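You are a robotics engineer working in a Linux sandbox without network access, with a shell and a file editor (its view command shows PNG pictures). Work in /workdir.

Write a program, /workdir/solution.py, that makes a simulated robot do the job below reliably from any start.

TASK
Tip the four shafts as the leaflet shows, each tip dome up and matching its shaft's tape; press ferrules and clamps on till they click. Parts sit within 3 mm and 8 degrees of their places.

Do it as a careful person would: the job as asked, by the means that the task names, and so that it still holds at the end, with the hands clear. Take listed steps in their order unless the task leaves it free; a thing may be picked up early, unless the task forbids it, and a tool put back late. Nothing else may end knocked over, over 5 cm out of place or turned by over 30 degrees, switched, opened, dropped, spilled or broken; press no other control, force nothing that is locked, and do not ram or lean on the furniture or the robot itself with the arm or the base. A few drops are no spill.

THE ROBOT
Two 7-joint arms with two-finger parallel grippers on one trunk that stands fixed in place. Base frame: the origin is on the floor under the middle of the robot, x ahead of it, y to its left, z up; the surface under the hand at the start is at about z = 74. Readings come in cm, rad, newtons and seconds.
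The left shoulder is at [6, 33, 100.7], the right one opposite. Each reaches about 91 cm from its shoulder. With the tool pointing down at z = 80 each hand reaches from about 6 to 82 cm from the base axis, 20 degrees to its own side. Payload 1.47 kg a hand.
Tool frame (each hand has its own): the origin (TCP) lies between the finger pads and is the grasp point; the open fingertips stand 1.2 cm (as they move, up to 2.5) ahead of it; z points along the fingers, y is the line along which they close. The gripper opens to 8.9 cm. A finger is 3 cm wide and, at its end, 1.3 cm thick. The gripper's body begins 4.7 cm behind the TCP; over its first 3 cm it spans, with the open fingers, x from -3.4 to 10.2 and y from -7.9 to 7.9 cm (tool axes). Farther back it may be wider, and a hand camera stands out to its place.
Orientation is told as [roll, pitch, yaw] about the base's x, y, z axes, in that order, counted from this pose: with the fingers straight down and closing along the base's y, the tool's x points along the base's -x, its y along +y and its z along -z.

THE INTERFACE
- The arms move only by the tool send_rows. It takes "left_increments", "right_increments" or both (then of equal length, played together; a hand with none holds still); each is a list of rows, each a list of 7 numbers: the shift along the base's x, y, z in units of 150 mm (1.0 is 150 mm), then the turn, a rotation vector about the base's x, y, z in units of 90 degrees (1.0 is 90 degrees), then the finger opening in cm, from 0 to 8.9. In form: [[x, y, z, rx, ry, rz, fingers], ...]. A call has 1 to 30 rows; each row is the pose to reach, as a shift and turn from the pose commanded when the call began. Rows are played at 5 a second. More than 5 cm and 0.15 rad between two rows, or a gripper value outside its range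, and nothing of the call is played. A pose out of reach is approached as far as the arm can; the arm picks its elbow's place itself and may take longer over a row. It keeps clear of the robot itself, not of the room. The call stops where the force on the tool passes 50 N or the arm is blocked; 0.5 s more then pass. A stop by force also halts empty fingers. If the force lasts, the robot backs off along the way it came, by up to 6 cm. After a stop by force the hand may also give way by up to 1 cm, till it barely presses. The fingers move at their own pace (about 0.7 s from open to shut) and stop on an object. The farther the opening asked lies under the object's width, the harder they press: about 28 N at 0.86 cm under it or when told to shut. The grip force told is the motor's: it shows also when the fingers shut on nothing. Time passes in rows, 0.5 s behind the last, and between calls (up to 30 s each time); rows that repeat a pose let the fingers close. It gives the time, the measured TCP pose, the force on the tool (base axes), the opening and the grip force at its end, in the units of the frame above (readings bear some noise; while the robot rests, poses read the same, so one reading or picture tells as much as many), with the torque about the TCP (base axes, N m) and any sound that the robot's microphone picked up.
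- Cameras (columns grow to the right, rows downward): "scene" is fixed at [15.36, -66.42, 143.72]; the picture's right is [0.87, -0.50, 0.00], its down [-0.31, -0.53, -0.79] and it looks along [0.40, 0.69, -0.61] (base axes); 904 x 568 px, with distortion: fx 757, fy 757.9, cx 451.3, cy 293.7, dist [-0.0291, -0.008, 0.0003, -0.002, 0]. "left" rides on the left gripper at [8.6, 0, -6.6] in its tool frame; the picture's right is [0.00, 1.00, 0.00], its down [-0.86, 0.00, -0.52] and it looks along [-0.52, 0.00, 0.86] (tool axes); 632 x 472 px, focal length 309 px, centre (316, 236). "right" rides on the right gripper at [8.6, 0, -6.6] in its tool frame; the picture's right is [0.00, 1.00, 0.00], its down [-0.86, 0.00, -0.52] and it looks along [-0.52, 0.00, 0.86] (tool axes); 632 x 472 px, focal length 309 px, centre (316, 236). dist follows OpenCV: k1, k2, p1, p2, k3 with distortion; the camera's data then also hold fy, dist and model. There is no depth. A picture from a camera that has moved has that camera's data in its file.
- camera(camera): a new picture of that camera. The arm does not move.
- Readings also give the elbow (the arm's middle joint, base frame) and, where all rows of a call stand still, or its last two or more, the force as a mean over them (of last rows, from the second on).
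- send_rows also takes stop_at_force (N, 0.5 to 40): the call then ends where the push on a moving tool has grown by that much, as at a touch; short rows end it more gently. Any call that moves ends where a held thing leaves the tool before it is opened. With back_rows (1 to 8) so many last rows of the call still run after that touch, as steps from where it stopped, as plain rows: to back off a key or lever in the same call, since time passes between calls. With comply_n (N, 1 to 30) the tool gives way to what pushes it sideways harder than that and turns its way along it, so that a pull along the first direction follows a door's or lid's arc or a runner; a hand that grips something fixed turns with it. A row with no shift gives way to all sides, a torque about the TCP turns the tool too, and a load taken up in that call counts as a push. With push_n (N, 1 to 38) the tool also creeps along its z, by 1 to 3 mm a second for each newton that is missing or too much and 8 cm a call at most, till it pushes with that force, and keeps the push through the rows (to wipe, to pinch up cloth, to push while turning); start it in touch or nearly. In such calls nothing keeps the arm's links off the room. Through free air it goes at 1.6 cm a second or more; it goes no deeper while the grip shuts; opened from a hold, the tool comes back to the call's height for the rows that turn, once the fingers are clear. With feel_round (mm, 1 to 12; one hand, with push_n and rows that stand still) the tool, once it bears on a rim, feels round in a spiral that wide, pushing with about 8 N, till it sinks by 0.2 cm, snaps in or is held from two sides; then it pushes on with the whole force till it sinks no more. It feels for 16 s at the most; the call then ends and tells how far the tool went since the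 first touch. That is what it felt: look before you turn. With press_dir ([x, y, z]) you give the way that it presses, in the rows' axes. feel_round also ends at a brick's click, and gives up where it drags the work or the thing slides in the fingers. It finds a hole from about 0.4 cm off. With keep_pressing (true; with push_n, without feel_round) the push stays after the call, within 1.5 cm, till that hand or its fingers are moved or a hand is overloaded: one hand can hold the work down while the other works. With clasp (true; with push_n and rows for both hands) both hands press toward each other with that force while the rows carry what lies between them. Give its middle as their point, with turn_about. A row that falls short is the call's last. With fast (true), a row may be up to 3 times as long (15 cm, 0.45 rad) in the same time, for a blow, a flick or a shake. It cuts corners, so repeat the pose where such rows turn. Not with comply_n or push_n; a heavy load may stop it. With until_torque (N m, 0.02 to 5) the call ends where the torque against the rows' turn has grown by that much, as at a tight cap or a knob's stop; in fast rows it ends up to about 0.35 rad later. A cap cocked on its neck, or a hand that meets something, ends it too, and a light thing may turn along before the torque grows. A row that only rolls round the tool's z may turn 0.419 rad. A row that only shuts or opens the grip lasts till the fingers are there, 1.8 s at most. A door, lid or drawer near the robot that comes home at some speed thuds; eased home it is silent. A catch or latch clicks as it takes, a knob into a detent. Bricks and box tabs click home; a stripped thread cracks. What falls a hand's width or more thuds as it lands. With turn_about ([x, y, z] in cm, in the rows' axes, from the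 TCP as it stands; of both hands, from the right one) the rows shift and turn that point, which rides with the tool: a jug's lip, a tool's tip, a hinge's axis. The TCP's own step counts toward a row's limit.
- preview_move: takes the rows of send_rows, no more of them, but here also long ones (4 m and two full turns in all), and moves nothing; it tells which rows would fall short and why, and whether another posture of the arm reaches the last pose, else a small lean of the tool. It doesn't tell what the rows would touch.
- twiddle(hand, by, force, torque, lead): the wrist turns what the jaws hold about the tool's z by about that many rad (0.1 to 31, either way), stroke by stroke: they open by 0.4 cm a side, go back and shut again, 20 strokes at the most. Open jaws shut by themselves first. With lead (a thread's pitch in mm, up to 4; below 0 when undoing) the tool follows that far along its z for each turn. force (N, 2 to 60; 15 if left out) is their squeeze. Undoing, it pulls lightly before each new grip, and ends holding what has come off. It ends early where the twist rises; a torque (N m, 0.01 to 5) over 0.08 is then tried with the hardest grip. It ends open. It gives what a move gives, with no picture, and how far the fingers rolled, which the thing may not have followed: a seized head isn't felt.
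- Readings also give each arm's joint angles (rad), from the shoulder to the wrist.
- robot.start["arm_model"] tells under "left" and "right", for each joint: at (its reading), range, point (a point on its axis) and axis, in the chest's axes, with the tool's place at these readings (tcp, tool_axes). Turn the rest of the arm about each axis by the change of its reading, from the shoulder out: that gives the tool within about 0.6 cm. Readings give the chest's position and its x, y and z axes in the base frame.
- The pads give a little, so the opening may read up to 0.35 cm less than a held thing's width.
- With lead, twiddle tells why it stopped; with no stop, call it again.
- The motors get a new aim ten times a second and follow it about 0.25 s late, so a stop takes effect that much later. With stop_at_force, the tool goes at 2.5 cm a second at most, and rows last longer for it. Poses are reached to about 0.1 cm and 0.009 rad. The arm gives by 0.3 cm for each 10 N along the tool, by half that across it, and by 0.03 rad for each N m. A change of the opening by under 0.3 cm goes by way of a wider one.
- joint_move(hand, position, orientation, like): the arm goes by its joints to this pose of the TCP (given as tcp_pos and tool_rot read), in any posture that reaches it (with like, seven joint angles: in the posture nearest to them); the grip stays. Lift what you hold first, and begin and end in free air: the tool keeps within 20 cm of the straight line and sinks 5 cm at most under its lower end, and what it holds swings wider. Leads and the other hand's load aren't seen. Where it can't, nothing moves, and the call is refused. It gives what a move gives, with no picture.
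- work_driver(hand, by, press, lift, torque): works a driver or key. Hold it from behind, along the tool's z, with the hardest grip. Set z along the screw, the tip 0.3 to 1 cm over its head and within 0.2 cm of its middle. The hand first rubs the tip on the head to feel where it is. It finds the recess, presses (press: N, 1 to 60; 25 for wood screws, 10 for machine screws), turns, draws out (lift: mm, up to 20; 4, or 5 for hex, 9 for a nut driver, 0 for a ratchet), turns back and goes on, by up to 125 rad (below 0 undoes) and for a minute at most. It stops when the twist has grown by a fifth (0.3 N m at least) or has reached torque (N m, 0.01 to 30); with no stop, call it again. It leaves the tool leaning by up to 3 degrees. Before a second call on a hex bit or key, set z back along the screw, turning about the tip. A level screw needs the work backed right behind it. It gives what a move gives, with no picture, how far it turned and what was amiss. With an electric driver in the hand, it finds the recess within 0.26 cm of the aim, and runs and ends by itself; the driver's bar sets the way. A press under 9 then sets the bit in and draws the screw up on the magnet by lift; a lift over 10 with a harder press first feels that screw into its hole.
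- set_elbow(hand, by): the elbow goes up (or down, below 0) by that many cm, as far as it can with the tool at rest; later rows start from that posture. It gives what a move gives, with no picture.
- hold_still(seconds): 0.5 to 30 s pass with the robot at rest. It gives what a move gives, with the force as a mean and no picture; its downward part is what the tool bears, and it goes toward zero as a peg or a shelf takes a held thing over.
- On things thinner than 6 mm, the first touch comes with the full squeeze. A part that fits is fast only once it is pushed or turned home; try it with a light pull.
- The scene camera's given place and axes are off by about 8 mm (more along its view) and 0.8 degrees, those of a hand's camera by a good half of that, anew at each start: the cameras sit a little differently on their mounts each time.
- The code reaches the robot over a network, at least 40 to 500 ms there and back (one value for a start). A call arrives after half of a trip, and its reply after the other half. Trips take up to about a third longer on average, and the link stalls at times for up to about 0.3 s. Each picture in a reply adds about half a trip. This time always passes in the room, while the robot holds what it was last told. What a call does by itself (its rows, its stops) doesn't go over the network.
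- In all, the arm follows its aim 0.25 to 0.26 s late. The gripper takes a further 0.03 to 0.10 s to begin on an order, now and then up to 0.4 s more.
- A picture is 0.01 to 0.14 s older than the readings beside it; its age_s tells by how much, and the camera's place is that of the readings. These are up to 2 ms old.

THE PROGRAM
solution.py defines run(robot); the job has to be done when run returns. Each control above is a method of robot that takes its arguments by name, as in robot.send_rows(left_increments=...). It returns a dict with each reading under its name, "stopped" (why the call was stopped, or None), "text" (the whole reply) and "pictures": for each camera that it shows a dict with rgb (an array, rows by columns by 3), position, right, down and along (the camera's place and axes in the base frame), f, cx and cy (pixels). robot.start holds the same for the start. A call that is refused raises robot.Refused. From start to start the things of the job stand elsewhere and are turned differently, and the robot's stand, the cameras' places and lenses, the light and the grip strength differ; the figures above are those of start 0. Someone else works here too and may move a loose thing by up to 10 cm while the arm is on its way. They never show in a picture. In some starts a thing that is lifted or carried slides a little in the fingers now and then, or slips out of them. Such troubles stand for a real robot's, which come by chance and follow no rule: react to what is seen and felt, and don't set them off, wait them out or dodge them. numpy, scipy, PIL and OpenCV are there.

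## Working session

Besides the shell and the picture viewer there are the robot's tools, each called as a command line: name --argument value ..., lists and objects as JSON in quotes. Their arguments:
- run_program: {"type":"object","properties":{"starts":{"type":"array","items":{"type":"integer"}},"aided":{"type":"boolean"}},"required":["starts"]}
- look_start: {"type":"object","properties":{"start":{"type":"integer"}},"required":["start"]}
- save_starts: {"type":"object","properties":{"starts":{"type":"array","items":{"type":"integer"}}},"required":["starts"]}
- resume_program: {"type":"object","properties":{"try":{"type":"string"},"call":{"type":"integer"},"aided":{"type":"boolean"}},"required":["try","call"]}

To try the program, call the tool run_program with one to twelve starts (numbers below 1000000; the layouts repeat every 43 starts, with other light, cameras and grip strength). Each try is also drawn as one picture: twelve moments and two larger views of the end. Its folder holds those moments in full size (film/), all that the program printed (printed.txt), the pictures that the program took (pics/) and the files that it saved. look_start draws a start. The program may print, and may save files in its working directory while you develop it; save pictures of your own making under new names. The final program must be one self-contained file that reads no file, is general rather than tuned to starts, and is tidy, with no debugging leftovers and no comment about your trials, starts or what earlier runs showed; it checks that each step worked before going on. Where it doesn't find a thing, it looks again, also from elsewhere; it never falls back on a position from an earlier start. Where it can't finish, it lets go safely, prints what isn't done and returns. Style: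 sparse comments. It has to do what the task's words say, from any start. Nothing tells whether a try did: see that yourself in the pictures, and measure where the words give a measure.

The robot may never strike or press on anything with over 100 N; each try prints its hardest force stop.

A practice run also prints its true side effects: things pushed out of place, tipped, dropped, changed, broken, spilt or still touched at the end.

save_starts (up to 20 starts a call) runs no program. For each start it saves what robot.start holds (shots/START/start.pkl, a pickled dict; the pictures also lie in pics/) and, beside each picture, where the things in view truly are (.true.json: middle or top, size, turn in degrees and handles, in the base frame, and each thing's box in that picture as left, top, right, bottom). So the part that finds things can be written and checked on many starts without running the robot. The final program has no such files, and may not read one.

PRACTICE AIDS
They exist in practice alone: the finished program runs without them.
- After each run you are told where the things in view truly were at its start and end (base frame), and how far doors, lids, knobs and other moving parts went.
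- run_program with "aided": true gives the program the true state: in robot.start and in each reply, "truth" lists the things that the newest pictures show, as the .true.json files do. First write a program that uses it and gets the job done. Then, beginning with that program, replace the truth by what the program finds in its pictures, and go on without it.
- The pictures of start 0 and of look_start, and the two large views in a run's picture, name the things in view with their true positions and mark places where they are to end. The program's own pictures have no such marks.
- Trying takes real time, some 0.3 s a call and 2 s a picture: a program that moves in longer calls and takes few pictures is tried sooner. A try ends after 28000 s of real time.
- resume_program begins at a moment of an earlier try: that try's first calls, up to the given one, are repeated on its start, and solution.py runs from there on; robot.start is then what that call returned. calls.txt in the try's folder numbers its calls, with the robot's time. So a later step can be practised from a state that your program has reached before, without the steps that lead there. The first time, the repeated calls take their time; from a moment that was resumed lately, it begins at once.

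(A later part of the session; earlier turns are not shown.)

```bash
cd /workdir; cat src/f_parts* src/g_bench*
```

```text
RING = np.array([turn(angle)[:2, 0] for angle in range(0, 360, 30)])
DISC = np.array([spot for spot in itertools.product(np.linspace(-1, 1, 21), repeat=2) if np.hypot(*spot) <= 1])


class Part:
    """A loose part. Its axis points to the end that belongs on top, where that is known."""

    def __init__(self, kind, centre, axis, score, known_way=False):
        self.kind, self.centre, self.axis, self.score, self.known_way = kind, centre, axis, score, known_way
        self.shape = shape_of(kind)

    @property
    def lean(self):
        return np.degrees(np.arccos(np.clip(self.axis[2], -1, 1)))

    @property
    def bottom(self):
        return self.centre[2] - drop(self.shape, self.axis)

    def solid(self):
        side = unit(np.cross(self.axis, [0.6, 0.8, 0.1]))
        half = [self.shape.radius, self.shape.radius, self.shape.half + (DOME if self.shape is TIP else 0)]
        return Solid(self.centre, half, np.column_stack([side, np.cross(self.axis, side), self.axis]), rounded=True)

    def disc(self, spots, end):
        """Points on an end face, from spots on the unit disc."""
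        return self.centre + np.column_stack([self.shape.radius * spots, np.full(len(spots), end * self.shape.half)]) @ self.solid().axes.T

    def skin(self):
        return np.vstack([self.disc(RING, end) for end in (-1, 0, 1)])

    def moved(self, rotation, shift):
        return Part(self.kind, rotation @ self.centre + shift, rotation @ self.axis, self.score, self.known_way)


def among(part, others):
    """How many of the others are of the part's kind and at its place."""
    return sum(other.kind == part.kind and np.linalg.norm(other.centre - part.centre) < 1.2 for other in others)


def drop(shape, axes):
    """How far below its middle a body reaches."""
    return shape.half * np.abs(axes[..., 2]) + shape.radius * np.hypot(axes[..., 0], axes[..., 1])


def find_seeds(views, station, kind, count, near=None, reach=0.0):
    """The places where the views agree on a blob of the part's colour, strongest first."""
    cell, size = 0.2, shape_of(kind).radius
    us, vs, heights = np.arange(-26, station.leaflet + 2, cell), np.arange(-30, 30, cell), np.arange(0.5, 5.8, 0.4)
    if reach:
        us, vs = (middle + np.arange(-reach - 2, reach + 2, cell) for middle in station.local(near)[:2])
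        heights = np.arange(max(near[2] - station.table - 2, 0.5), near[2] - station.table + 2.2, 0.4)
    grid = station.middle + np.stack(np.meshgrid(heights, us, vs, indexing="ij"), -1)[..., [1, 2, 0]] @ station.axes.T
    total = seen = 0
    for view in views:
        both = sample(np.dstack([view.likeness(kind) * view.clear, view.clear]), view.project(grid))
        total, seen = total + both[..., 0], seen + both[..., 1]
    mean = (total / np.maximum(seen, 2.5)).astype(np.float32)
    strength = np.array([blur(level, 0.4 * size / cell) - blur(level, 1.6 * size / cell) for level in mean])
    for foot in station.shafts:
        strength[(np.linalg.norm((grid - foot)[..., :2], axis=-1) < 1.3) & (grid[..., 2] < foot[2] + 6.3)] = 0
    strength[:, us > station.leaflet - 0.4] = 0
    if reach:
        strength[:, np.linalg.norm((grid[0] - near)[..., :2], axis=-1) > reach] = 0
    seeds = []
    while len(seeds) < count and strength.max() > 0.1:
        seeds.append(grid.reshape(-1, 3)[strength.argmax()])
        strength[:, np.linalg.norm((grid[0] - seeds[-1])[..., :2], axis=-1) < 1.8 * size] = 0
    return seeds


def evidence(views, station, kind, poses, slips=None):
    """How much outline the views bear out for each pose, less a little for hovering in the air."""
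    shape, axes = shape_of(kind), unit(poses[:, 3:6])
    total = size = 0
    for k, view in enumerate(views):
        scale = view.focal / np.linalg.norm(view.eye - poses[:, :3].mean(0))
        borne, shown = view.match(shape.contour(view.eye, poses[:, :3], axes), kind, 0 if slips is None else scale * slips[:, k, None])
        total, size = total + borne - 0.3 * shown, size + scale * (7 * shape.radius + 4 * shape.half) * (1.4 if shape is CLAMP else 1)
    hover = np.abs((poses[:, 2] - drop(shape, axes))[:, None] - station.table - [0, 1, 1.65, 3]).min(1)
    return total / size - 0.06 * np.clip(hover - 0.1, 0, 0.4)


def judged(views, kind, pose):
    return Part(kind, pose[:3], unit(pose[3:6]), shape_score(views, shape_of(kind), pose[None, :3], pose[3:6], kind)[0])


def fit_part(views, station, kind, seed):
    """The pose of a part near the seed that best explains the views."""
    shape = shape_of(kind)
    views = [view for view in views if view.sees(seed) > 0.5]
    if len(views) < 2:
        return Part(kind, seed, UP, 0.0)
    blobs = [blur(view.likeness(kind), 0.4 * shape.radius * view.focal / np.linalg.norm(view.eye - seed)) for view in views]
    inset = max(shape.half - 0.5, 0.2)

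    def filled(poses):
        spine = poses[:, None, :3] + np.array([[-inset], [0], [inset]]) * unit(poses[:, None, 3:])
        return np.mean([sample(blob, view.project(spine)) for view, blob in zip(views, blobs)], (0, 2))

    def score(poses):
        return evidence(views, station, kind, poses) + 0.1 * np.minimum(filled(poses) - 0.5, 0)

    axes = rng.standard_normal((6000, 3))
    axes[:1000] *= [0, 0, 1]
    axes[1000:3000] *= [1, 1, 0]
    axes = unit(axes)
    poses = np.hstack([seed + inset * rng.uniform(-1.3, 1.3, (6000, 1)).clip(-1, 1) * axes + 0.25 * rng.standard_normal(axes.shape), axes])
    fill, fits = filled(poses), []
    spread = np.array([0.15, 0.15, 0.2] + [0.1 / shape.half ** 0.7] * 3)
    for family, free, tries in ((slice(0, 1000), [0, 0, 0], 1), (slice(1000, 3000), [1, 1, 0], 1), (slice(3000, None), [1, 1, 1], 2)):
        some = poses[family][np.argsort(-fill[family])[:250]]
        scores = score(some)
        for _ in range(tries):
            start = some[scores.argmax()]
            fits.append(maximise(score, start, spread * [1, 1, 1, *free], 9, 70))
            scores[np.abs(some[:, 3:] @ start[3:]) > 0.9] -= 0.1
    pose, _ = max(fits, key=lambda fit: fit[1])
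    return judged(views, kind, maximise(score, [*pose[:3], *unit(pose[3:])], [0.05] * 6, 8, 70)[0])


def refine_part(views, station, part):
    """Fits the pose anew from close views, each of which may be a little out of register."""
    def score(poses):
        slips = poses[:, 6:].reshape(len(poses), -1, 2)
        return evidence(views, station, part.kind, poses, slips) - 1.2 * (slips ** 2).mean((1, 2))

    def polish(pose, reach, rounds):
        return maximise(score, pose, reach * np.array([0.1] * 3 + [0.15 / part.shape.half ** 0.5] * 3 + [0.04] * 2 * len(views)), rounds, 140)

    starts = [part.axis] + ([-part.axis] if part.shape is CLAMP else [UP] + [turn(yaw)[0] for yaw in (0, 45, 90, 135)])
    if part.shape is TIP:
        starts += [unit(part.axis + 0.6 * turn(yaw)[0]) for yaw in (0, 90, 180, 270)]
    pose, _ = max((polish([*part.centre, *axis] + [0, 0] * len(views), 1, 9) for axis in starts), key=lambda fit: fit[1])
    pose, _ = polish(pose, 0.4, 10)
    for view, slip in zip(views, pose[6:].reshape(-1, 2)):
        view.centre = view.centre + slip * view.focal / np.linalg.norm(view.eye - pose[:3])
    return judged(views, part.kind, pose)


def end_faces(views, part, end):
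    """The log brightness over one end of the part, in each view that shows it."""
    face = part.disc(0.76 * DISC, end)
    return [np.log(view.colour(face).max(1) + 0.02) for view in views
            if end * unit(view.eye - part.centre) @ part.axis > 0.35 and view.sees(face).mean() > 0.95]


def roughness(faces):
    """How uneven an end looks beyond a smooth shading: about 0.01 if it is closed, and 0.1 if it is open."""
    terms = np.column_stack([DISC, np.ones(len(DISC))])
    return np.median([np.median(np.abs(face - terms @ np.linalg.lstsq(terms, face, rcond=None)[0])) for face in faces])


def dome_shading(faces):
    """How much a tip's face darkens toward its rim: about 0.035 on a dome, and next to nothing on the flat."""
    terms = np.column_stack([(DISC ** 2).sum(1), DISC, np.ones(len(DISC))])
    return -np.median([np.linalg.lstsq(terms, face, rcond=None)[0][0] for face in faces])


def dome_profile(view, tip):
    """About 1 if a side view shows the dome toward the tip's axis, and -1 if at its other end."""
    cell, axis = 0.02, tip.axis
    x, z = np.meshgrid(*[np.arange(-1, 1.01, cell)] * 2)
    plane = tip.centre + x[..., None] * unit(np.cross(axis, tip.centre - view.eye)) + z[..., None] * axis
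    patch = blur(np.log(view.colour(plane) + 0.1), 1)
    slopes = [np.linalg.norm(np.gradient(patch, axis=k), axis=-1) for k in (0, 1)]
    level, upright = ((slope / (cv2.dilate(slope, np.ones(window)) + 0.02)) ** 2 for slope, window in zip(slopes, ((9, 1), (1, 9))))
    across, lit = np.linspace(-0.92, 0.92, 25), abs(axis[2])
    low_sag, high_sag = (TIP.radius * np.sqrt(1 - across ** 2) * (unit(view.eye - tip.centre - end * TIP.half * axis) @ axis) for end in (-1, 1))
    walls = np.array(list(itertools.product((TIP.radius, -TIP.radius), np.linspace(-0.28, 0.28, 6))))

    def fit(way):
        dome = way * DOME * (1 - across ** 2)
        top, rim, foot = TIP.half + np.maximum(abs(high_sag), dome), TIP.half - high_sag, -TIP.half - np.maximum(abs(low_sag), -dome)
        # On a standing tip the lit top parts from the wall at the rim, and a dome shows no edge above that.
        lines = np.column_stack([np.tile(TIP.radius * across, 4), np.concatenate([top, foot, rim, (top + rim) / 2])])
        weights = np.append(np.repeat([1, 1, lit], 25), -1.2 * lit * (way > 0) * (abs(across) < 0.5)) / 75

        def score(changes):
            shift, swell, lean = changes[:, None, :2], changes[:, None, 2:3], changes[:, None, 3:]
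            on_lines, on_walls = (sample(edges, (spots * (1 + swell) + lean * spots[:, ::-1] * [-1, 1] + shift + 1) / cell)
                                  for edges, spots in ((level, lines), (upright, walls)))
            return on_lines @ weights + 0.5 * on_walls.mean(1) - changes[:, 2:] ** 2 @ [20, 5]

        return max(maximise(score, [0, height, 0, 0], [0.08, 0.08, 0.015, 0.02], 10)[1] for height in (-0.12, 0, 0.12))

    return (fit(1) - fit(-1)) / 0.2


def find_top(views, part, before):
    """Turns the part's axis to the end that belongs on top: a tip's dome, or the closed end of the others."""
    votes = [0.8 * before.axis @ part.axis] if before.known_way and among(part, [before]) else []
    for end in (1, -1):
        faces = end_faces(views, part, end)
        if faces and part.shape is not TIP:
            votes.append(end * np.log(0.045 / (roughness(faces) + 1e-3)))
        elif faces and end * part.axis[2] > 0.5:
            votes.append(end * np.clip((dome_shading(faces) - 0.008) / 0.012, -1, 1))
    if part.shape is TIP:
        votes += [dome_profile(view, part) for view in views if abs(unit(view.eye - part.centre) @ part.axis) < 0.15]
    note("  top votes", part.kind, part.axis, np.array(votes))  # DEV
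    part.known_way = abs(sum(votes)) > 0.5
    if (sum(votes) if votes else part.axis @ before.axis) < 0:
        part.axis = -part.axis


def has_its_colour(views, part):
    points = np.vstack([part.disc(0.7 * RING, end) for end in ((-0.75, 0.75) if part.shape is CLAMP else (0,))])
    share = max(np.average(sample(view.likeness(part.kind), view.project(points)), weights=view.sees(points) + 1e-6) for view in views)
    note("  colour", part.kind, round(share, 2))  # DEV
    return share > (0.12 if part.shape is FERRULE else 0.45)
OVERVIEWS = [((30, 12, 114), 0, -5), ((32, 0, 110), 0, 0), ((34, -10, 114), 25, -10)]
# Close views, as the hand's tilt, how far above the picture's middle the part shows, and its distance.
CLOSE_VIEWS = [(20, 11, 14.5), (10, 10, 16.5), (0, 8, 19.5), (-15, 5, 22)]
# How well the pictures bear out a part that is plainly there, and one that barely shows.
SURE = {FERRULE: 0.6, CLAMP: 0.48, TIP: 0.55}
FAINT = {FERRULE: 0.4, CLAMP: 0.35, TIP: 0.4}
LAYER = 6.2


class Bench:
    """What is known of the work place, and how the hands get about it and look at it."""

    def __init__(self, robot):
        self.hands = [Hand(robot, "right"), Hand(robot, "left")]
        self.hand = self.station = None
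        self.parts, self.clutter = [], []
        # Finds that proved to be no parts, finds that are the neighbours', failed grasps, and things that came in the way.
        self.mistakes, self.foreign, self.blocked, self.alarms = [], [], [], []

    def solids(self, without=None):
        station = self.station
        return (station.fixed_solids() + station.board_solids() + station.shaft_solids()
                + [part.solid() for part in self.parts if part is not without])

    def airspace(self):
        """What a hand on its way keeps clear of: the fixed things, and a layer that covers all loose ones."""
        station = self.station
        layers = [Solid(station.point(0, 0), [28, 80, LAYER], station.axes)] + station.yards(7, 7)
        return station.fixed_solids() + station.shaft_solids() + layers + [part.solid() for part in self.perched()]

    def perched(self):
        """The loose parts that sit on a shaft."""
        return [part for part in self.parts if any(self.station.is_on(shaft, part.centre) for shaft in range(4))]

    def hand_points(self, pose, openings=()):
        hand = self.hand
        points = [finger_points(pose, opening)[::3] for opening in (hand.width, *openings)] + [body_points(pose)]
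        if hand.grasp:
            points.append(hand.grasp.load.moved(tool_axes(*pose[3:]), pose[:3]).skin())
        return np.vstack(points)

    def above(self, pose):
        """The pose raised until the hand and its load are over all loose things."""
        return pose + [0, 0, max(self.station.table + LAYER + 0.7 - self.hand_points(pose)[:, 2].min(), 2.0), 0, 0]

    def is_free(self, pose, solids, openings=()):
        return clearance(self.hand_points(pose, openings), solids, 0.6) >= 0.6

    def rise(self, openings=()):
        """Goes straight up until the hand is over everything, also with its fingers at these openings."""
        hand, solids = self.hand, self.airspace()
        height = next((height for height in np.arange(0, 14, 0.5) if self.is_free(hand.pose + [0, 0, height, 0, 0], solids, openings)), 6)
        if height:
            hand.follow([hand.pose + [0, 0, height, 0, 0]], step=1.5, hold=0)

    def open_to(self, width):
        if width != self.hand.width:
            self.rise(np.linspace(self.hand.width, width, 5)[1:])
            self.hand.grip(width)

    def route(self, goal, start=None):
        """The lowest clear path up, across and down to the goal that does not cramp the arm, or None."""
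        hand, solids, hub, options = self.hand, self.airspace(), self.station.point(-11, 0), []
        start = hand.pose if start is None else start
        for rise, by_hub in itertools.product((0, 1, 2, 4, 6, 8, 11, 15, 20), (False, True)):
            level = max(start[2], goal[2]) + rise
            places = [start] + [[*hub, start[3], 0], [*hub, goal[3], 0]] * by_hub + [goal]
            options.append((rise + 7 * by_hub, [np.array([*place[:2], level, *place[3:]]) for place in places]))

        def hindrance(across):
            poses = between(across[0], across, 2, 10)
            if not all(self.is_free(pose, solids) for pose in poses):
                return np.inf
            return 30 * max(0, max(cramp(hand, pose) for pose in poses) - max(cramp(hand, start), cramp(hand, goal), 0.4))

        return next((across + [goal] for _, across in cheapest(options, hindrance)), None)

    def try_travel(self, goal):
        self.hand.trim()
        path = self.route(goal) if strain(self.hand, goal) < REACH else None
        if not path or not self.hand.can_follow(path):
            return False
        self.hand.move(path, hold=2)
        return True

    def travel(self, goal):
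        if not self.try_travel(goal):
            raise OutOfReach("no way to the next place")

    def withdraw(self, hand, level, side):
        """Goes up, and then upright to a place this far to the hand's own side, as far as the arm allows."""
        x, y, z, yaw, tilt = hand.pose
        hand.follow([[x, y, max(z, level - 12), yaw, tilt]], hold=0)
        hand.follow([[42, side * hand.left, max(z, level), hand.pose[3], 0]], hold=0)

    def untwist(self):
        """Brings a twisted arm back to the easy posture; where it finds no way, it tries from elsewhere."""
        for side in (10, 25, -5):
            if self.hand.twisted:
                note("untwist", side, self.hand.read("joint angles"))  # DEV
                self.withdraw(self.hand, 104, side)
                if self.hand.pose[2] > 99:
                    self.hand.untwist()

    def park(self, hand):
        if hand is self.hand:
            self.untwist()
        self.withdraw(hand, 104 if self.station else 112, max(hand.pose[1] * hand.left, 10))
        hand.move([[30, 48 * hand.left, 112, 60 * hand.left, 0]])

    def use(self, hand):
        if hand is not self.hand:
            if self.hand:
                self.park(self.hand)
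            self.hand = hand
            hand.grip(OPEN)
        if not hand.ready:
            self.get_ready()

    def overview(self, shift):
        hand, pictures = self.hand, []
        for (x, y, z), yaw, tilt in OVERVIEWS:
            hand.follow([camera_pose(np.array([x, y * hand.left, z]) + shift, yaw * hand.left, tilt)], hold=2)
            pictures.append(hand.picture())
        return pictures

    def find_rack(self):
        hand = self.hand = self.hands[0]
        for shift in ([0, 0, 0], [6, 0, 0], [0, 8, 2], [0, -8, 2]):
            pictures = self.overview(shift)
            fit_mount(hand, pictures)
            middle, yaw = spot_rack([View(picture, hand) for picture in pictures])
            if middle is not None:
                self.station = Station(middle, yaw)
                return
        raise Trouble("the rack was not found")

    def get_ready(self):
        """Calibrates the hand's camera while it looks the place over."""
        hand = self.hand
        pictures = self.overview([0, 0, 0])
        survey = self.survey_pictures(0)
        fit_mount(hand, pictures + survey)
        views = [View(picture, hand) for picture in survey]
        align(views)
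        if not self.station.tapes:
            self.station.fit_shafts(views)
        self.station.fit_board(views)
        hand.gains = BOARD_COLOUR / self.station.board_colour(views)
        hand.ready = True
        note("ready", hand.side, hand.mount * [1, 1, 1, 57, 57, 57], hand.gains, len(survey), self.station.middle, self.station.quality, self.station.board)  # DEV
        self.take_stock(survey)

    def survey_pictures(self, spread):
        hand, station, pictures = self.hand, self.station, []
        self.untwist()
        places = [(u, v) for k, v in enumerate(np.array([-15, -5, 5, 15]) * (1 + 0.35 * spread) * -hand.left) for u in (-18, -2)[::1 - k % 2 * 2]]
        for u, v in places:
            for pull, yaw in itertools.product((0, 4, 8, 12), hand.left * np.array([90, 120, 60, 150, 30, 0])):
                eye = station.point(u + spread, v, 25)
                eye = eye + pull * unit(([6, 33 * hand.left, 0] - eye) * [1, 1, 0])
                toward = turn(yaw)[:, 0] @ (station.point(-10, 0.1 * spread * v) - eye)
                pose = camera_pose(eye, yaw, np.clip(-27 + 0.9 * toward, -45, 10))
                if cramp(hand, pose) < 0.8 and self.is_free(pose, self.airspace()) and self.try_travel(pose):
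                    pictures.append(hand.picture())
                    break
        return pictures

    def survey(self, spread=0):
        self.open_to(OPEN)
        self.take_stock(self.survey_pictures(spread))

    def take_stock(self, pictures):
        """Finds the board, the loose parts and the neighbours' things in the pictures of a survey."""
        station = self.station
        views = [View(picture, self.hand) for picture in pictures]
        points, _ = align(views)
        station.fit_board(views)
        if not station.tapes:
            station.fit_leaflet(views)
            station.read_tapes(views)
        for view in views:
            view.hide_behind(station.blinds())
        wanted, known, self.parts = station.wanted(), self.parts, self.perched()
        for part in self.parts:
            if part.kind in wanted:
                wanted.remove(part.kind)
        found = [fit_part(views, station, kind, seed) for kind in dict.fromkeys(wanted)
                 for seed in find_seeds(views, station, kind, wanted.count(kind) + 4)]
        for part in sorted(found, key=lambda part: -part.score + SURE[part.shape] - 0.08 * among(part, known) + self.doubt(part)):
            taken = station.shaft_solids() + [other.solid() for other in self.parts]
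            if part.kind in wanted and self.is_credible(part) and clearance(part.centre[None], taken) > 0.3:
                self.parts.append(part)
                wanted.remove(part.kind)
        if not wanted and not any(station.is_abroad(part.centre) for part in self.parts):
            self.foreign += [part for part in found if station.is_abroad(part.centre)]
        local = station.local(points)
        raised = points[station.is_abroad(points) & (local[:, 2] > 0.5) & (local[:, 2] < 7) & (local[:, 0] < station.leaflet - 1)]
        self.clutter = [point for point in raised if (np.linalg.norm(raised - point, axis=1) < 0.8).sum() > 2]
        note("stock", station.tapes, station.leaflet, station.board, len(self.clutter), "missing", wanted, *[f"\n   {p.kind} {p.centre} {p.lean:.0f} {p.score:.2f}" + "?" * (p not in self.parts) for p in self.parts + [p for p in found if p not in self.parts and p.score > 0.5]])  # DEV

    def doubt(self, part):
        return 0.3 * self.station.is_abroad(part.centre) + 0.12 * among(part, self.mistakes)

    def is_credible(self, part):
        """Whether a find may be one of the job's parts; in a neighbour's place it must be plain to see, and new there."""
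        if self.station.is_abroad(part.centre):
            return part.score > SURE[part.shape] + 0.03 and part.bottom < self.station.table + 1.5 and not among(part, self.foreign)
        return part.score > FAINT[part.shape]

    def close_view(self, part, taken):
        """A close picture of the part from a side that adds to the views taken, or None."""
        hand, skin = self.hand, part.skin()
        blockers = self.solids(part)[1:]
        blockers += [Solid(point, [0.4] * 3) for point in self.clutter if 1.2 < part.solid().distance(point[None])[0] < 6]
        options = []
        for yaw, (tilt, up, distance) in itertools.product(range(-30, 300, 15), CLOSE_VIEWS):
            yaw, sight = yaw * hand.left, np.radians(CAMERA_PITCH - up)
            toward = tool_axes(yaw, tilt) @ [-np.sin(sight), 0, np.cos(sight)]
            alike = max([toward @ unit(part.centre - view.eye) for view in taken], default=0.6)
            end_on = abs(toward @ part.axis) * (-2 if len(taken) % 2 else 1) * (50 < part.lean < 130)
            travel = abs(yaw - hand.pose[3]) / 600 + max(abs(yaw * hand.left - 100) - 100, 0) / 150
            if alike < 0.99:
                options.append(((distance - 14) / 25 + 3 * max(alike - 0.6, 0) + travel - end_on, (part.centre - distance * toward, yaw, tilt)))

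        def hidden(option):
            pose = camera_pose(*option)
            if strain(hand, pose) > REACH or not self.is_free(pose, self.airspace()):
                return np.inf
            return 2 * np.mean(np.min([solid.hit(option[0], skin - option[0]) for solid in blockers], 0) < 0.96) + 0.5 * cramp(hand, pose) ** 2

        for _, option in itertools.islice(cheapest(options, hidden), 6):
            if self.try_travel(camera_pose(*option)):
                view = hand.look()
                view.hide_behind(self.station.blinds() + [other.solid() for other in self.parts if other is not part])
                return view
        return None

    def inspect(self, part):
        """Measures the part from close by, following it if it has moved a little; False if it is not there."""
        self.open_to(OPEN)
        views, seen, sure = [], part, SURE[part.shape]
        while len(views) < 5:
            self.untwist()
            view = self.close_view(seen, views)
            if not view:
                break
            views.append(view)
            if len(views) < 3:
                continue
            seeds = [seen.centre] + find_seeds(views, self.station, part.kind, 1, seen.centre, 2.2)
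            fits = [fit_part(views, self.station, part.kind, seed) for seed in seeds]
            seen = refine_part(views, self.station, max(fits, key=lambda fit: fit.score))
            find_top(views, seen, part)
            note("inspect", len(views), seen.kind, seen.centre, seen.axis, round(seen.lean), round(seen.score, 2), seen.known_way, truth_near(seen.centre))  # DEV
            if seen.score < sure - 0.25 or (seen.score > sure - 0.05 and seen.known_way):
                break
        if seen is part:
            raise OutOfReach(f"no way to look at the {part.kind}")
        if not self.is_credible(seen) or not has_its_colour(views, seen):
            return False
        part.centre, part.axis, part.score, part.known_way = seen.centre, seen.axis, seen.score, seen.known_way
        return True
```

```bash
cd /workdir; cat src/h_grasp* src/i_handle*
```

```text
TILTS = (-60, 30)
# How high above an upright part's foot the fingertips may hold it for fitting, best first.
GRIP_HEIGHTS = {"ferrule": (0.85, 1.2), "clamp": (3.0,)}
# The most that a grasp may cost: as a rule, and when nothing else is left.
CLEAN, BOLD = 3.0, 9.0


class Grasp:
    """A hold on a part whose middle lies across (along the tool's x) and depth behind the fingertips.

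    swing is the change of tilt with which the part is then set down."""

    def __init__(self, part, yaw, tilt, across, depth, spare, swing=0.0, width=None):
        self.part, self.swing, self.width = part, swing, width or 2 * part.shape.radius
        self.opening = self.width + spare
        self.pose = np.array([*(part.centre - tool_axes(yaw, tilt) @ [across, 0, finger_reach(self.width) - depth]), yaw, tilt])
        self.gap = drop(part.shape, part.axis) - finger_drop(tilt, across, depth)

    def load(self):
        """The part in the tool's frame."""
        axes = tool_axes(*self.pose[3:])
        return self.part.moved(axes.T, -axes.T @ self.pose[:3])


def finger_drop(tilt, across, depth):
    """How far below a held part's middle the fingers reach."""
    c, s = np.cos(np.radians(tilt)), np.sin(np.radians(tilt))
    return depth * c - across * s + 1.5 * abs(s)


def awkward(hand, yaw):
    return max(abs(yaw * hand.left - 100) - 100, 0) / 100 + abs(yaw - hand.pose[3]) / 1500


def reaches(hand, point):
    pose = np.array([*(point + 2.5 * UP), 0, 0])
    return strain(hand, pose) < REACH - 1.5 and cramp(hand, pose) < 0.9


def fitting_grasps(hand, part):
    """Holds from straight above on an upright part, each with its cost."""
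    heights = GRIP_HEIGHTS.get(part.kind, (0.25,))
    for yaw, across, height, spare in itertools.product(range(-30, 300, 10), (0, 0.45, -0.45, 0.85, -0.85, 1.1, -1.1), heights, (1.5, 0.8)):
        cost = awkward(hand, yaw * hand.left) + across ** 2 + height - heights[0] + 0.4 * (1.5 - spare)
        yield cost, Grasp(part, yaw * hand.left, 0, across, part.shape.half - height, spare)


def moving_grasps(hand, part, turning):
    """Holds by which a part can be set down elsewhere: as it lies, or turned toward upright."""
    shape = part.shape
    if part.lean < 10 or part.lean > 170:
        yaws = [hand.left * yaw for yaw in range(-30, 300, 15)]
    else:
        yaws = [hand.unwound(heading(part.axis) + flip) for flip in (0, 180)]
    if part.lean > 130:
        finals = {90: 0, 100: 0.1, 105: 0.3} if shape is TIP else {90: 0, 100: 0.3}
    else:
        finals = {0: 0, 15: 0.1, 25: 0.25, 35: 0.5} if shape is TIP else {0: 0, 7: 0.2} if shape is CLAMP else {0: 0, 7: 0.1, 14: 0.3}
    walls = np.concatenate([np.arange(low + 0.03, high, 0.06) for _, low, high in shape.walls])
    across, depth = (grid.ravel() for grid in np.meshgrid(np.arange(-3, 3.01, 0.1), np.arange(-2.2, 3, 0.1)))
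    for yaw, tilt in itertools.product(yaws, np.arange(TILTS[0], TILTS[1] + 1, 5)):
        lean = np.degrees(np.arctan2(-part.axis @ turn(yaw)[:, 0], part.axis[2]))
        swings = {np.sign(lean) * final - lean: cost for final, cost in finals.items()} if turning else {0: abs(tilt) / 60}
        if turning and part.lean > 170:
            swings.update({-swing: cost for swing, cost in swings.items()})
        swings = {swing: cost for swing, cost in swings.items() if TILTS[0] - 3 <= tilt + swing <= TILTS[1] + 3}
        if not swings:
            continue
        axis = part.axis @ tool_axes(yaw, tilt)
        back = depth[:, None] - walls * axis[2]
        inside = np.minimum(1.5 - np.abs(across[:, None] + walls * axis[0]), np.minimum(back, 3 - back))
        held = 0.06 * ramp(inside, 0, 0.35).sum(1) / (0.45 if shape is TIP else 0.7)
        gap = drop(shape, part.axis) - finger_drop(tilt, across, depth)
        for swing, cost in swings.items():
            fall = finger_drop(tilt + swing, across, depth) - drop(shape, tool_axes(yaw, tilt + swing) @ axis)
            cost = (cost + awkward(hand, yaw) + 3 * (1 - np.minimum(held, 1)) ** 2 + 1.5 * np.maximum(fall + 0.1, 0)
                    + 0.03 * np.abs(across) + (max(abs(tilt + 10), abs(tilt + swing + 10)) / 90) ** 2)
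            for least, spare in itertools.product((0.05, 0.35, 1.1), (1.5, 0.8)):
                k = np.where((gap > least) & (held > 0.3) & (fall < 0.7), cost, np.inf).argmin()
                if gap[k] > least and held[k] > 0.3 and fall[k] < 0.7:
                    yield cost[k] + 0.4 * (1.5 - spare), Grasp(part, yaw, tilt, across[k], depth[k], spare, swing)
    if not turning and abs(part.lean - 90) < 12:
        for flip, across, depth, spare in itertools.product((90, 270), (0, 0.7, -0.7, 1.1, -1.1), (0.4, 0.0), (1.5, 0.8)):
            yaw = hand.unwound(heading(part.axis) + flip)
            yield 1.2 - depth + across ** 2 + awkward(hand, yaw), Grasp(part, yaw, 0, across, depth, spare, width=2 * shape.half)


class Planner(Bench):
    """Chooses grasps and places that the room and the arm allow."""

    def crowding(self, pose, opening, floor, solids):
        """What it costs that the hand comes near things; infinite if it would touch them."""
        if strain(self.hand, pose) > REACH:
            return np.inf
        fingers = finger_points(pose, opening)
        room = clearance(fingers, [solid for solid in solids if solid.centre[2] + solid.span[2] > floor[2] + 0.3], 0.8)
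        if room < 0.12:
            return np.inf
        body = body_points(pose)
        room = min(room, clearance(body, solids, 1.1) - 0.3)
        if room < 0.12:
            return np.inf
        points, station = np.vstack([fingers[::2], body]), self.station
        posts = [Solid([*point[:2], station.table], [0.3, 0.3, point[2] - station.table], rounded=True)
                 for point in self.clutter if np.linalg.norm((point - pose[:3])[:2]) < 16 and np.linalg.norm((point - floor)[:2]) > 1.4]
        inroad = -clearance(points, station.yards(2, 7), 0)
        trespass = np.interp(inroad, [0, 0.2, 3], [0, CLEAN, 4.5]) + 2 * (0.5 - max(clearance(points, posts, 0.5), -0.3))
        return 2.5 * (0.8 - room) ** 2 + trespass + 2 * cramp(self.hand, pose) ** 2

    def clear_grasps(self, part, options, limit, solids=None):
        solids, floor = solids or self.solids(part), np.array([*part.centre[:2], part.bottom])
        tried = [tool_axes(*failed.pose[3:]) for failed in self.blocked if among(part, [failed.part])]

        def surcharge(grasp):
            again = 2 * sum((axes * tool_axes(*grasp.pose[3:])).sum(0)[1:].prod() ** 8 for axes in tried)
            return self.crowding(grasp.pose, grasp.opening, floor, solids) + again

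        return cheapest(options, surcharge, limit)

    def can_grip(self, part, solids, turning_only=False):
        """Whether the part could be taken from among these solids."""
        options = list(fitting_grasps(self.hand, part) if part.lean < 10 else moving_grasps(self.hand, part, True))
        if not turning_only:
            options += moving_grasps(self.hand, part, False)
        return any(self.clear_grasps(part, options, CLEAN - 0.4, solids))

    def way_to(self, goal, start=None):
        """A path to the goal that ends with a straight descent, or None."""
        path = self.route(self.above(goal), start)
        return path and path + [goal]

    def first_in_reach(self, grasps):
        for cost, grasp in itertools.islice(grasps, 0, 60, 5):
            path = self.way_to(grasp.pose)
            if path and self.hand.can_follow(path):
                note("plan", round(cost, 2), grasp.pose, grasp.load.centre, grasp.opening)  # DEV
                return grasp
        return None

    def free_spots(self, solids):
        """The level places with the most room round them, each with its cost."""
        station, spots = self.station, []
        for u, v in itertools.product(np.arange(-19, -4, 0.9), np.arange(-14.4, 14.5, 0.9)):
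            spot = station.point(u, v)
            inside = (BOARD_HALF - np.abs((spot - station.board[:3]) @ turn(station.board[3])))[:2].min()
            if inside > 1.6 or inside < -1.6:
                spot[2] += 1.0 * (inside > 0)
                above = [solid for solid in solids if solid.centre[2] + solid.span[2] > spot[2] + 0.3]
                room = clearance(spot + np.outer([0.4, 1.5, 3, 4.5], UP), above, 3.2)
                if room > 1.8:
                    remote = sum(not reaches(hand, spot) for hand in self.hands)
                    spots.append((3.2 - room + (v / 14) ** 2 + 0.05 * max(33 - spot[0], 0) + 0.3 * (inside < 0) + remote, spot))
        return sorted(spots, key=lambda spot: spot[0])[:80]

    def places(self, grasp, solids, spots):
        """Poses at which the held part rests on a free spot, best first, with the part as it then lies."""
        hand, tilt, options = self.hand, grasp.pose[4] + grasp.swing, []
        for yaw in hand.left * np.arange(-30, 300, 15):
            laid = grasp.load.moved(tool_axes(yaw, tilt), 0)
            sink = max(-laid.bottom, -finger_points(np.array([0, 0, 0, yaw, tilt]), grasp.width)[:, 2].min())
            cost = awkward(hand, yaw) + 0.8 * (1 + laid.axis @ self.station.axes[:, 0]) * (50 < laid.lean < 130)
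            options += [(cost + room, (np.array([*(spot - laid.centre)[:2], spot[2] + sink, yaw, tilt]), spot)) for room, spot in spots]
        for _, (pose, spot) in cheapest(options, lambda option: self.crowding(option[0], grasp.width + 1.5, option[1], solids)):
            laid = grasp.load.moved(tool_axes(*pose[3:]), pose[:3])
            laid.axis = UP if laid.lean < 50 else -UP if laid.lean > 130 else unit(laid.axis * [1, 1, 0])
            laid.centre[2] = spot[2] + drop(laid.shape, laid.axis)
            yield pose, laid

    def plan_move(self, part, turning, limit, shun):
        """A grasp, and a pose at which to let go with the part as it then lies; or None."""
        solids, tried = self.solids(part), []
        spots = self.free_spots(solids + list(shun))
        for cost, grasp in self.clear_grasps(part, moving_grasps(self.hand, part, turning), limit):
            if any(np.abs([*(grasp.pose - other.pose)[3:], grasp.swing - other.swing]).max() < 8 for other in tried):
                continue
            tried.append(grasp)
            if len(tried) > 8:
                break
            path = self.way_to(grasp.pose)
            if not path or not self.hand.can_follow(path):
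                continue
            for pose, laid in itertools.islice(self.places(grasp, solids, spots), 0, 60, 6):
                onward = (shun or self.can_grip(laid, solids, True)) and self.way_to(pose, grasp.pose)
                if onward and self.hand.can_follow(path[-3:] + onward):
                    note("plan move", turning, round(cost, 2), grasp.pose, grasp.load.centre, "gap", round(grasp.gap, 2), grasp.swing, pose, laid.centre, laid.axis)  # DEV
                    return grasp, (pose, laid)
        return None

    def plan_slide(self, part):
        """The smallest shift of the board that lets the fingers get at the part, or None."""
        station = self.station
        board, found = station.board, None
        for length, (u, v) in itertools.product((1.8, 2.6), ((-1, 0), (0, 1), (0, -1), (1, 0))):
            shift = station.axes @ [u, v, 0] * length
            station.board = board + [*shift, 0]
            u, v, _ = (station.slid + shift) @ station.axes
            if found is None and -2.8 < u < 0.3 and abs(v) < 2.8 and self.can_grip(part, self.solids(part)):
                found = shift
        station.board = board
        return found
def sight_part(view, part, reach):
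    """Where the view shows a part of known height and attitude, and how surely."""
    def score(shifts):
        return shape_score([view], part.shape, part.centre + shifts, part.axis, part.kind) - 0.02 * (shifts ** 2).sum(1) / reach ** 2

    shift, value = max((maximise(score, np.zeros(3), [spread, spread, 0], 10) for spread in (reach / 3, reach)), key=lambda fit: fit[1])
    return part.centre + shift, value


class Handler(Planner):
    """Takes parts and sets them down."""

    def is_intruded(self, view, pose):
        """Whether a clamp that is not known of shows where the hand is about to go."""
        points = np.vstack([finger_points(pose, self.hand.width + 1)[::5], body_points(pose)])
        points = points[points[:, 2] < self.station.table + LAYER - 0.6]
        if len(points) < 20 or any(np.linalg.norm(place - pose[:3]) < 2 for place in self.alarms):
            return False
        known = [part.solid() for part in self.parts] + self.station.shaft_solids()
        hidden = np.min([Solid(box.centre, box.half + 0.4, box.axes).hit(view.eye, points - view.eye) for box in known], 0) < 999
        orange = view.sees(points) * sample(view.likeness("clamp"), view.project(points)) > 0.5
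        note("  intruder", round((orange & ~hidden).mean(), 3))  # DEV
        return (orange & ~hidden).mean() > 0.03

    def approach(self, pose, height):
        """Comes down on the pose as far as this height over it, watching and feeling for things in the way."""
        hand = self.hand
        self.travel(self.above(pose))
        if self.is_intruded(hand.look(), pose):
            self.alarms.append(pose[:3])
            raise Trouble("something has come in the way")
        hand.trim()
        hand.move([[*pose[:2], *hand.pose[2:]]], hold=0)
        if hand.pose[2] > pose[2] + height + 0.1 and hand.lower(hand.pose[2] - pose[2] - height, step=0.5):
            raise Trouble("the hand met something")

    def take(self, grasp):
        """Grips the part and lifts it a little."""
        hand, part = self.hand, grasp.part
        self.blocked.append(grasp)
        self.open_to(grasp.opening)
        self.approach(grasp.pose, 2 * drop(part.shape, part.axis) - grasp.gap + 0.6)
        view = hand.look()
        view.hide_behind(self.station.blinds())
        centre, score = sight_part(view, part, 0.3)
        note("hover", centre - part.centre, round(score, 2), view.tcp - hand.pose[:3], truth_near(part.centre))  # DEV
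        if score < min(0.25, 0.45 * part.score) or np.linalg.norm(centre - part.centre) > 0.6:
            raise Trouble("the part is not where it was")
        hand.shift([*(grasp.pose[:3] + centre - part.centre - view.tcp)[:2], -0.2], hold=0)
        hand.trim()
        if hand.lower(hand.pose[2] - grasp.pose[2], step=0.3):
            if hand.pose[2] > grasp.pose[2] + 0.4:
                raise Trouble("the fingers met something")
            hand.shift(0.1 * UP)
        width = hand.grip(grasp.width - (0.9 if part.shape is FERRULE else 0.6))
        note("  grip", width, hand.read("gripper_force"), hand.read("force"), round(hand.read("tcp_pos")[2] - grasp.pose[2], 2))  # DEV
        if abs(width - grasp.width + 0.05) > 0.25 or hand.read("gripper_force") < 6:
            hand.grip(grasp.opening)
            raise Trouble("the grip missed")
        self.blocked.pop()
        self.parts.remove(part)
        hand.grasp, hand.held_width, hand.snapped = grasp, width, False
        hand.shift(1.5 * UP, step=0.5, hold=0)
        self.check_hold()

    def holds(self):
        return self.hand.grasp is not None and self.hand.opening > self.hand.held_width - 0.25

    def check_hold(self):
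        if not self.holds():
            raise Trouble("the part slipped out")

    def let_go(self, rise):
        hand = self.hand
        hand.grip(hand.held_width + 0.4)
        hand.grip(hand.held_width + 1.2)
        hand.grasp = None
        hand.shift(rise * UP, step=1.0, hold=0)

    def set_down(self, planned=None):
        """Puts the held part on a free spot."""
        hand, solids = self.hand, self.solids()
        others = itertools.islice(self.places(hand.grasp, solids, self.free_spots(solids)), 0, 600, 15)
        occupied = []
        for pose, laid in itertools.chain([planned] if planned else [], others):
            if any(np.linalg.norm(laid.centre - spot) < 4 for spot in occupied) or not self.try_travel(self.above(pose)):
                continue
            self.check_hold()
            hand.trim()
            touched = hand.lower(hand.pose[2] - pose[2] - 0.8, step=0.5) or hand.lower(1.4)
            note("  set down", touched, hand.pose - pose)  # DEV
            if hand.pose[2] < pose[2] + 1.0 or len(occupied) > 1:
                hand.shift(0.1 * UP, hold=0)
                self.parts.append(laid)
                return self.let_go(2 * laid.shape.half + 1)
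            occupied.append(laid.centre)
        raise Trouble("no place to set the part down")

    def move_part(self, part, limit, shun=()):
        """Sets the part down on a free spot, nearer to upright if that can be done; False if no way was found."""
        plan = part.lean > 10 and self.plan_move(part, True, CLEAN, shun) or self.plan_move(part, False, limit, shun)
        if plan:
            self.take(plan[0])
            self.set_down(plan[1])
        return bool(plan)

    def slide_board(self, shift):
        """Draws the board by its ridge."""
        hand, station = self.hand, self.station
        ridge = station.board_solids()[1]
        solids, options = [solid for solid in self.solids() if not np.allclose(solid.centre, ridge.centre)], []
        for v, flip in itertools.product(np.arange(-8, 8.1, 1), (0, 180)):
            piece = Part("ridge", station.on_board(RIDGE_AT + [0, v, 0]), UP, 0)
            grasp = Grasp(piece, hand.unwound(station.board[3] + 90 + flip), 0, 0, 0.1, 1.5, width=2 * RIDGE_HALF[0])
            options.append((0.1 * abs(v) + awkward(hand, grasp.pose[3]), grasp))
        grasp = self.first_in_reach(cheapest(options, lambda grasp: self.crowding(grasp.pose, grasp.opening, grasp.part.centre - 0.35 * UP, solids)))
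        if not grasp:
            raise Trouble("no way to grip the board")
        self.open_to(grasp.opening)
        self.approach(grasp.pose, 0)
        width = hand.grip(grasp.width - 0.6)
        note("slide", shift, width, hand.read("force"))  # DEV
        if abs(width - grasp.width) < 0.3:
            station.slid = station.slid + shift
            hand.follow([hand.pose + [*shift, 0, 0]], step=0.2, stop_at_force=12)
        hand.grip(grasp.opening)
        self.survey()

    def make_room(self, part):
        """Moves a neighbouring part or the board out of the fingers' way; False if that would not help."""
        if self.can_grip(part, self.solids(part)):
            return False
        fixed = self.station.fixed_solids() + self.station.board_solids() + self.station.shaft_solids()
        near = sorted((other for other in self.parts if other is not part), key=lambda other: clearance(other.skin(), [part.solid()], 20))[:4]
        if not self.can_grip(part, fixed) and part.bottom < self.station.table + 0.5:
            parts, self.parts = self.parts, []
            shift = self.plan_slide(part)
            self.parts = parts
            if shift is not None:
                self.slide_board(shift)
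            return shift is not None
        helpful = [other for other in near if self.can_grip(part, fixed + [third.solid() for third in near if third is not other])]
        shun = [Solid(part.centre, [5, 5, 8], rounded=True)]
        for other in helpful + [other for other in near if other not in helpful]:
            note("make room", other.kind, other.centre)  # DEV
            if not self.inspect(other):
                raise Trouble("a part is not where it was")
            if self.move_part(other, BOLD, shun):
                return True
        return False
```

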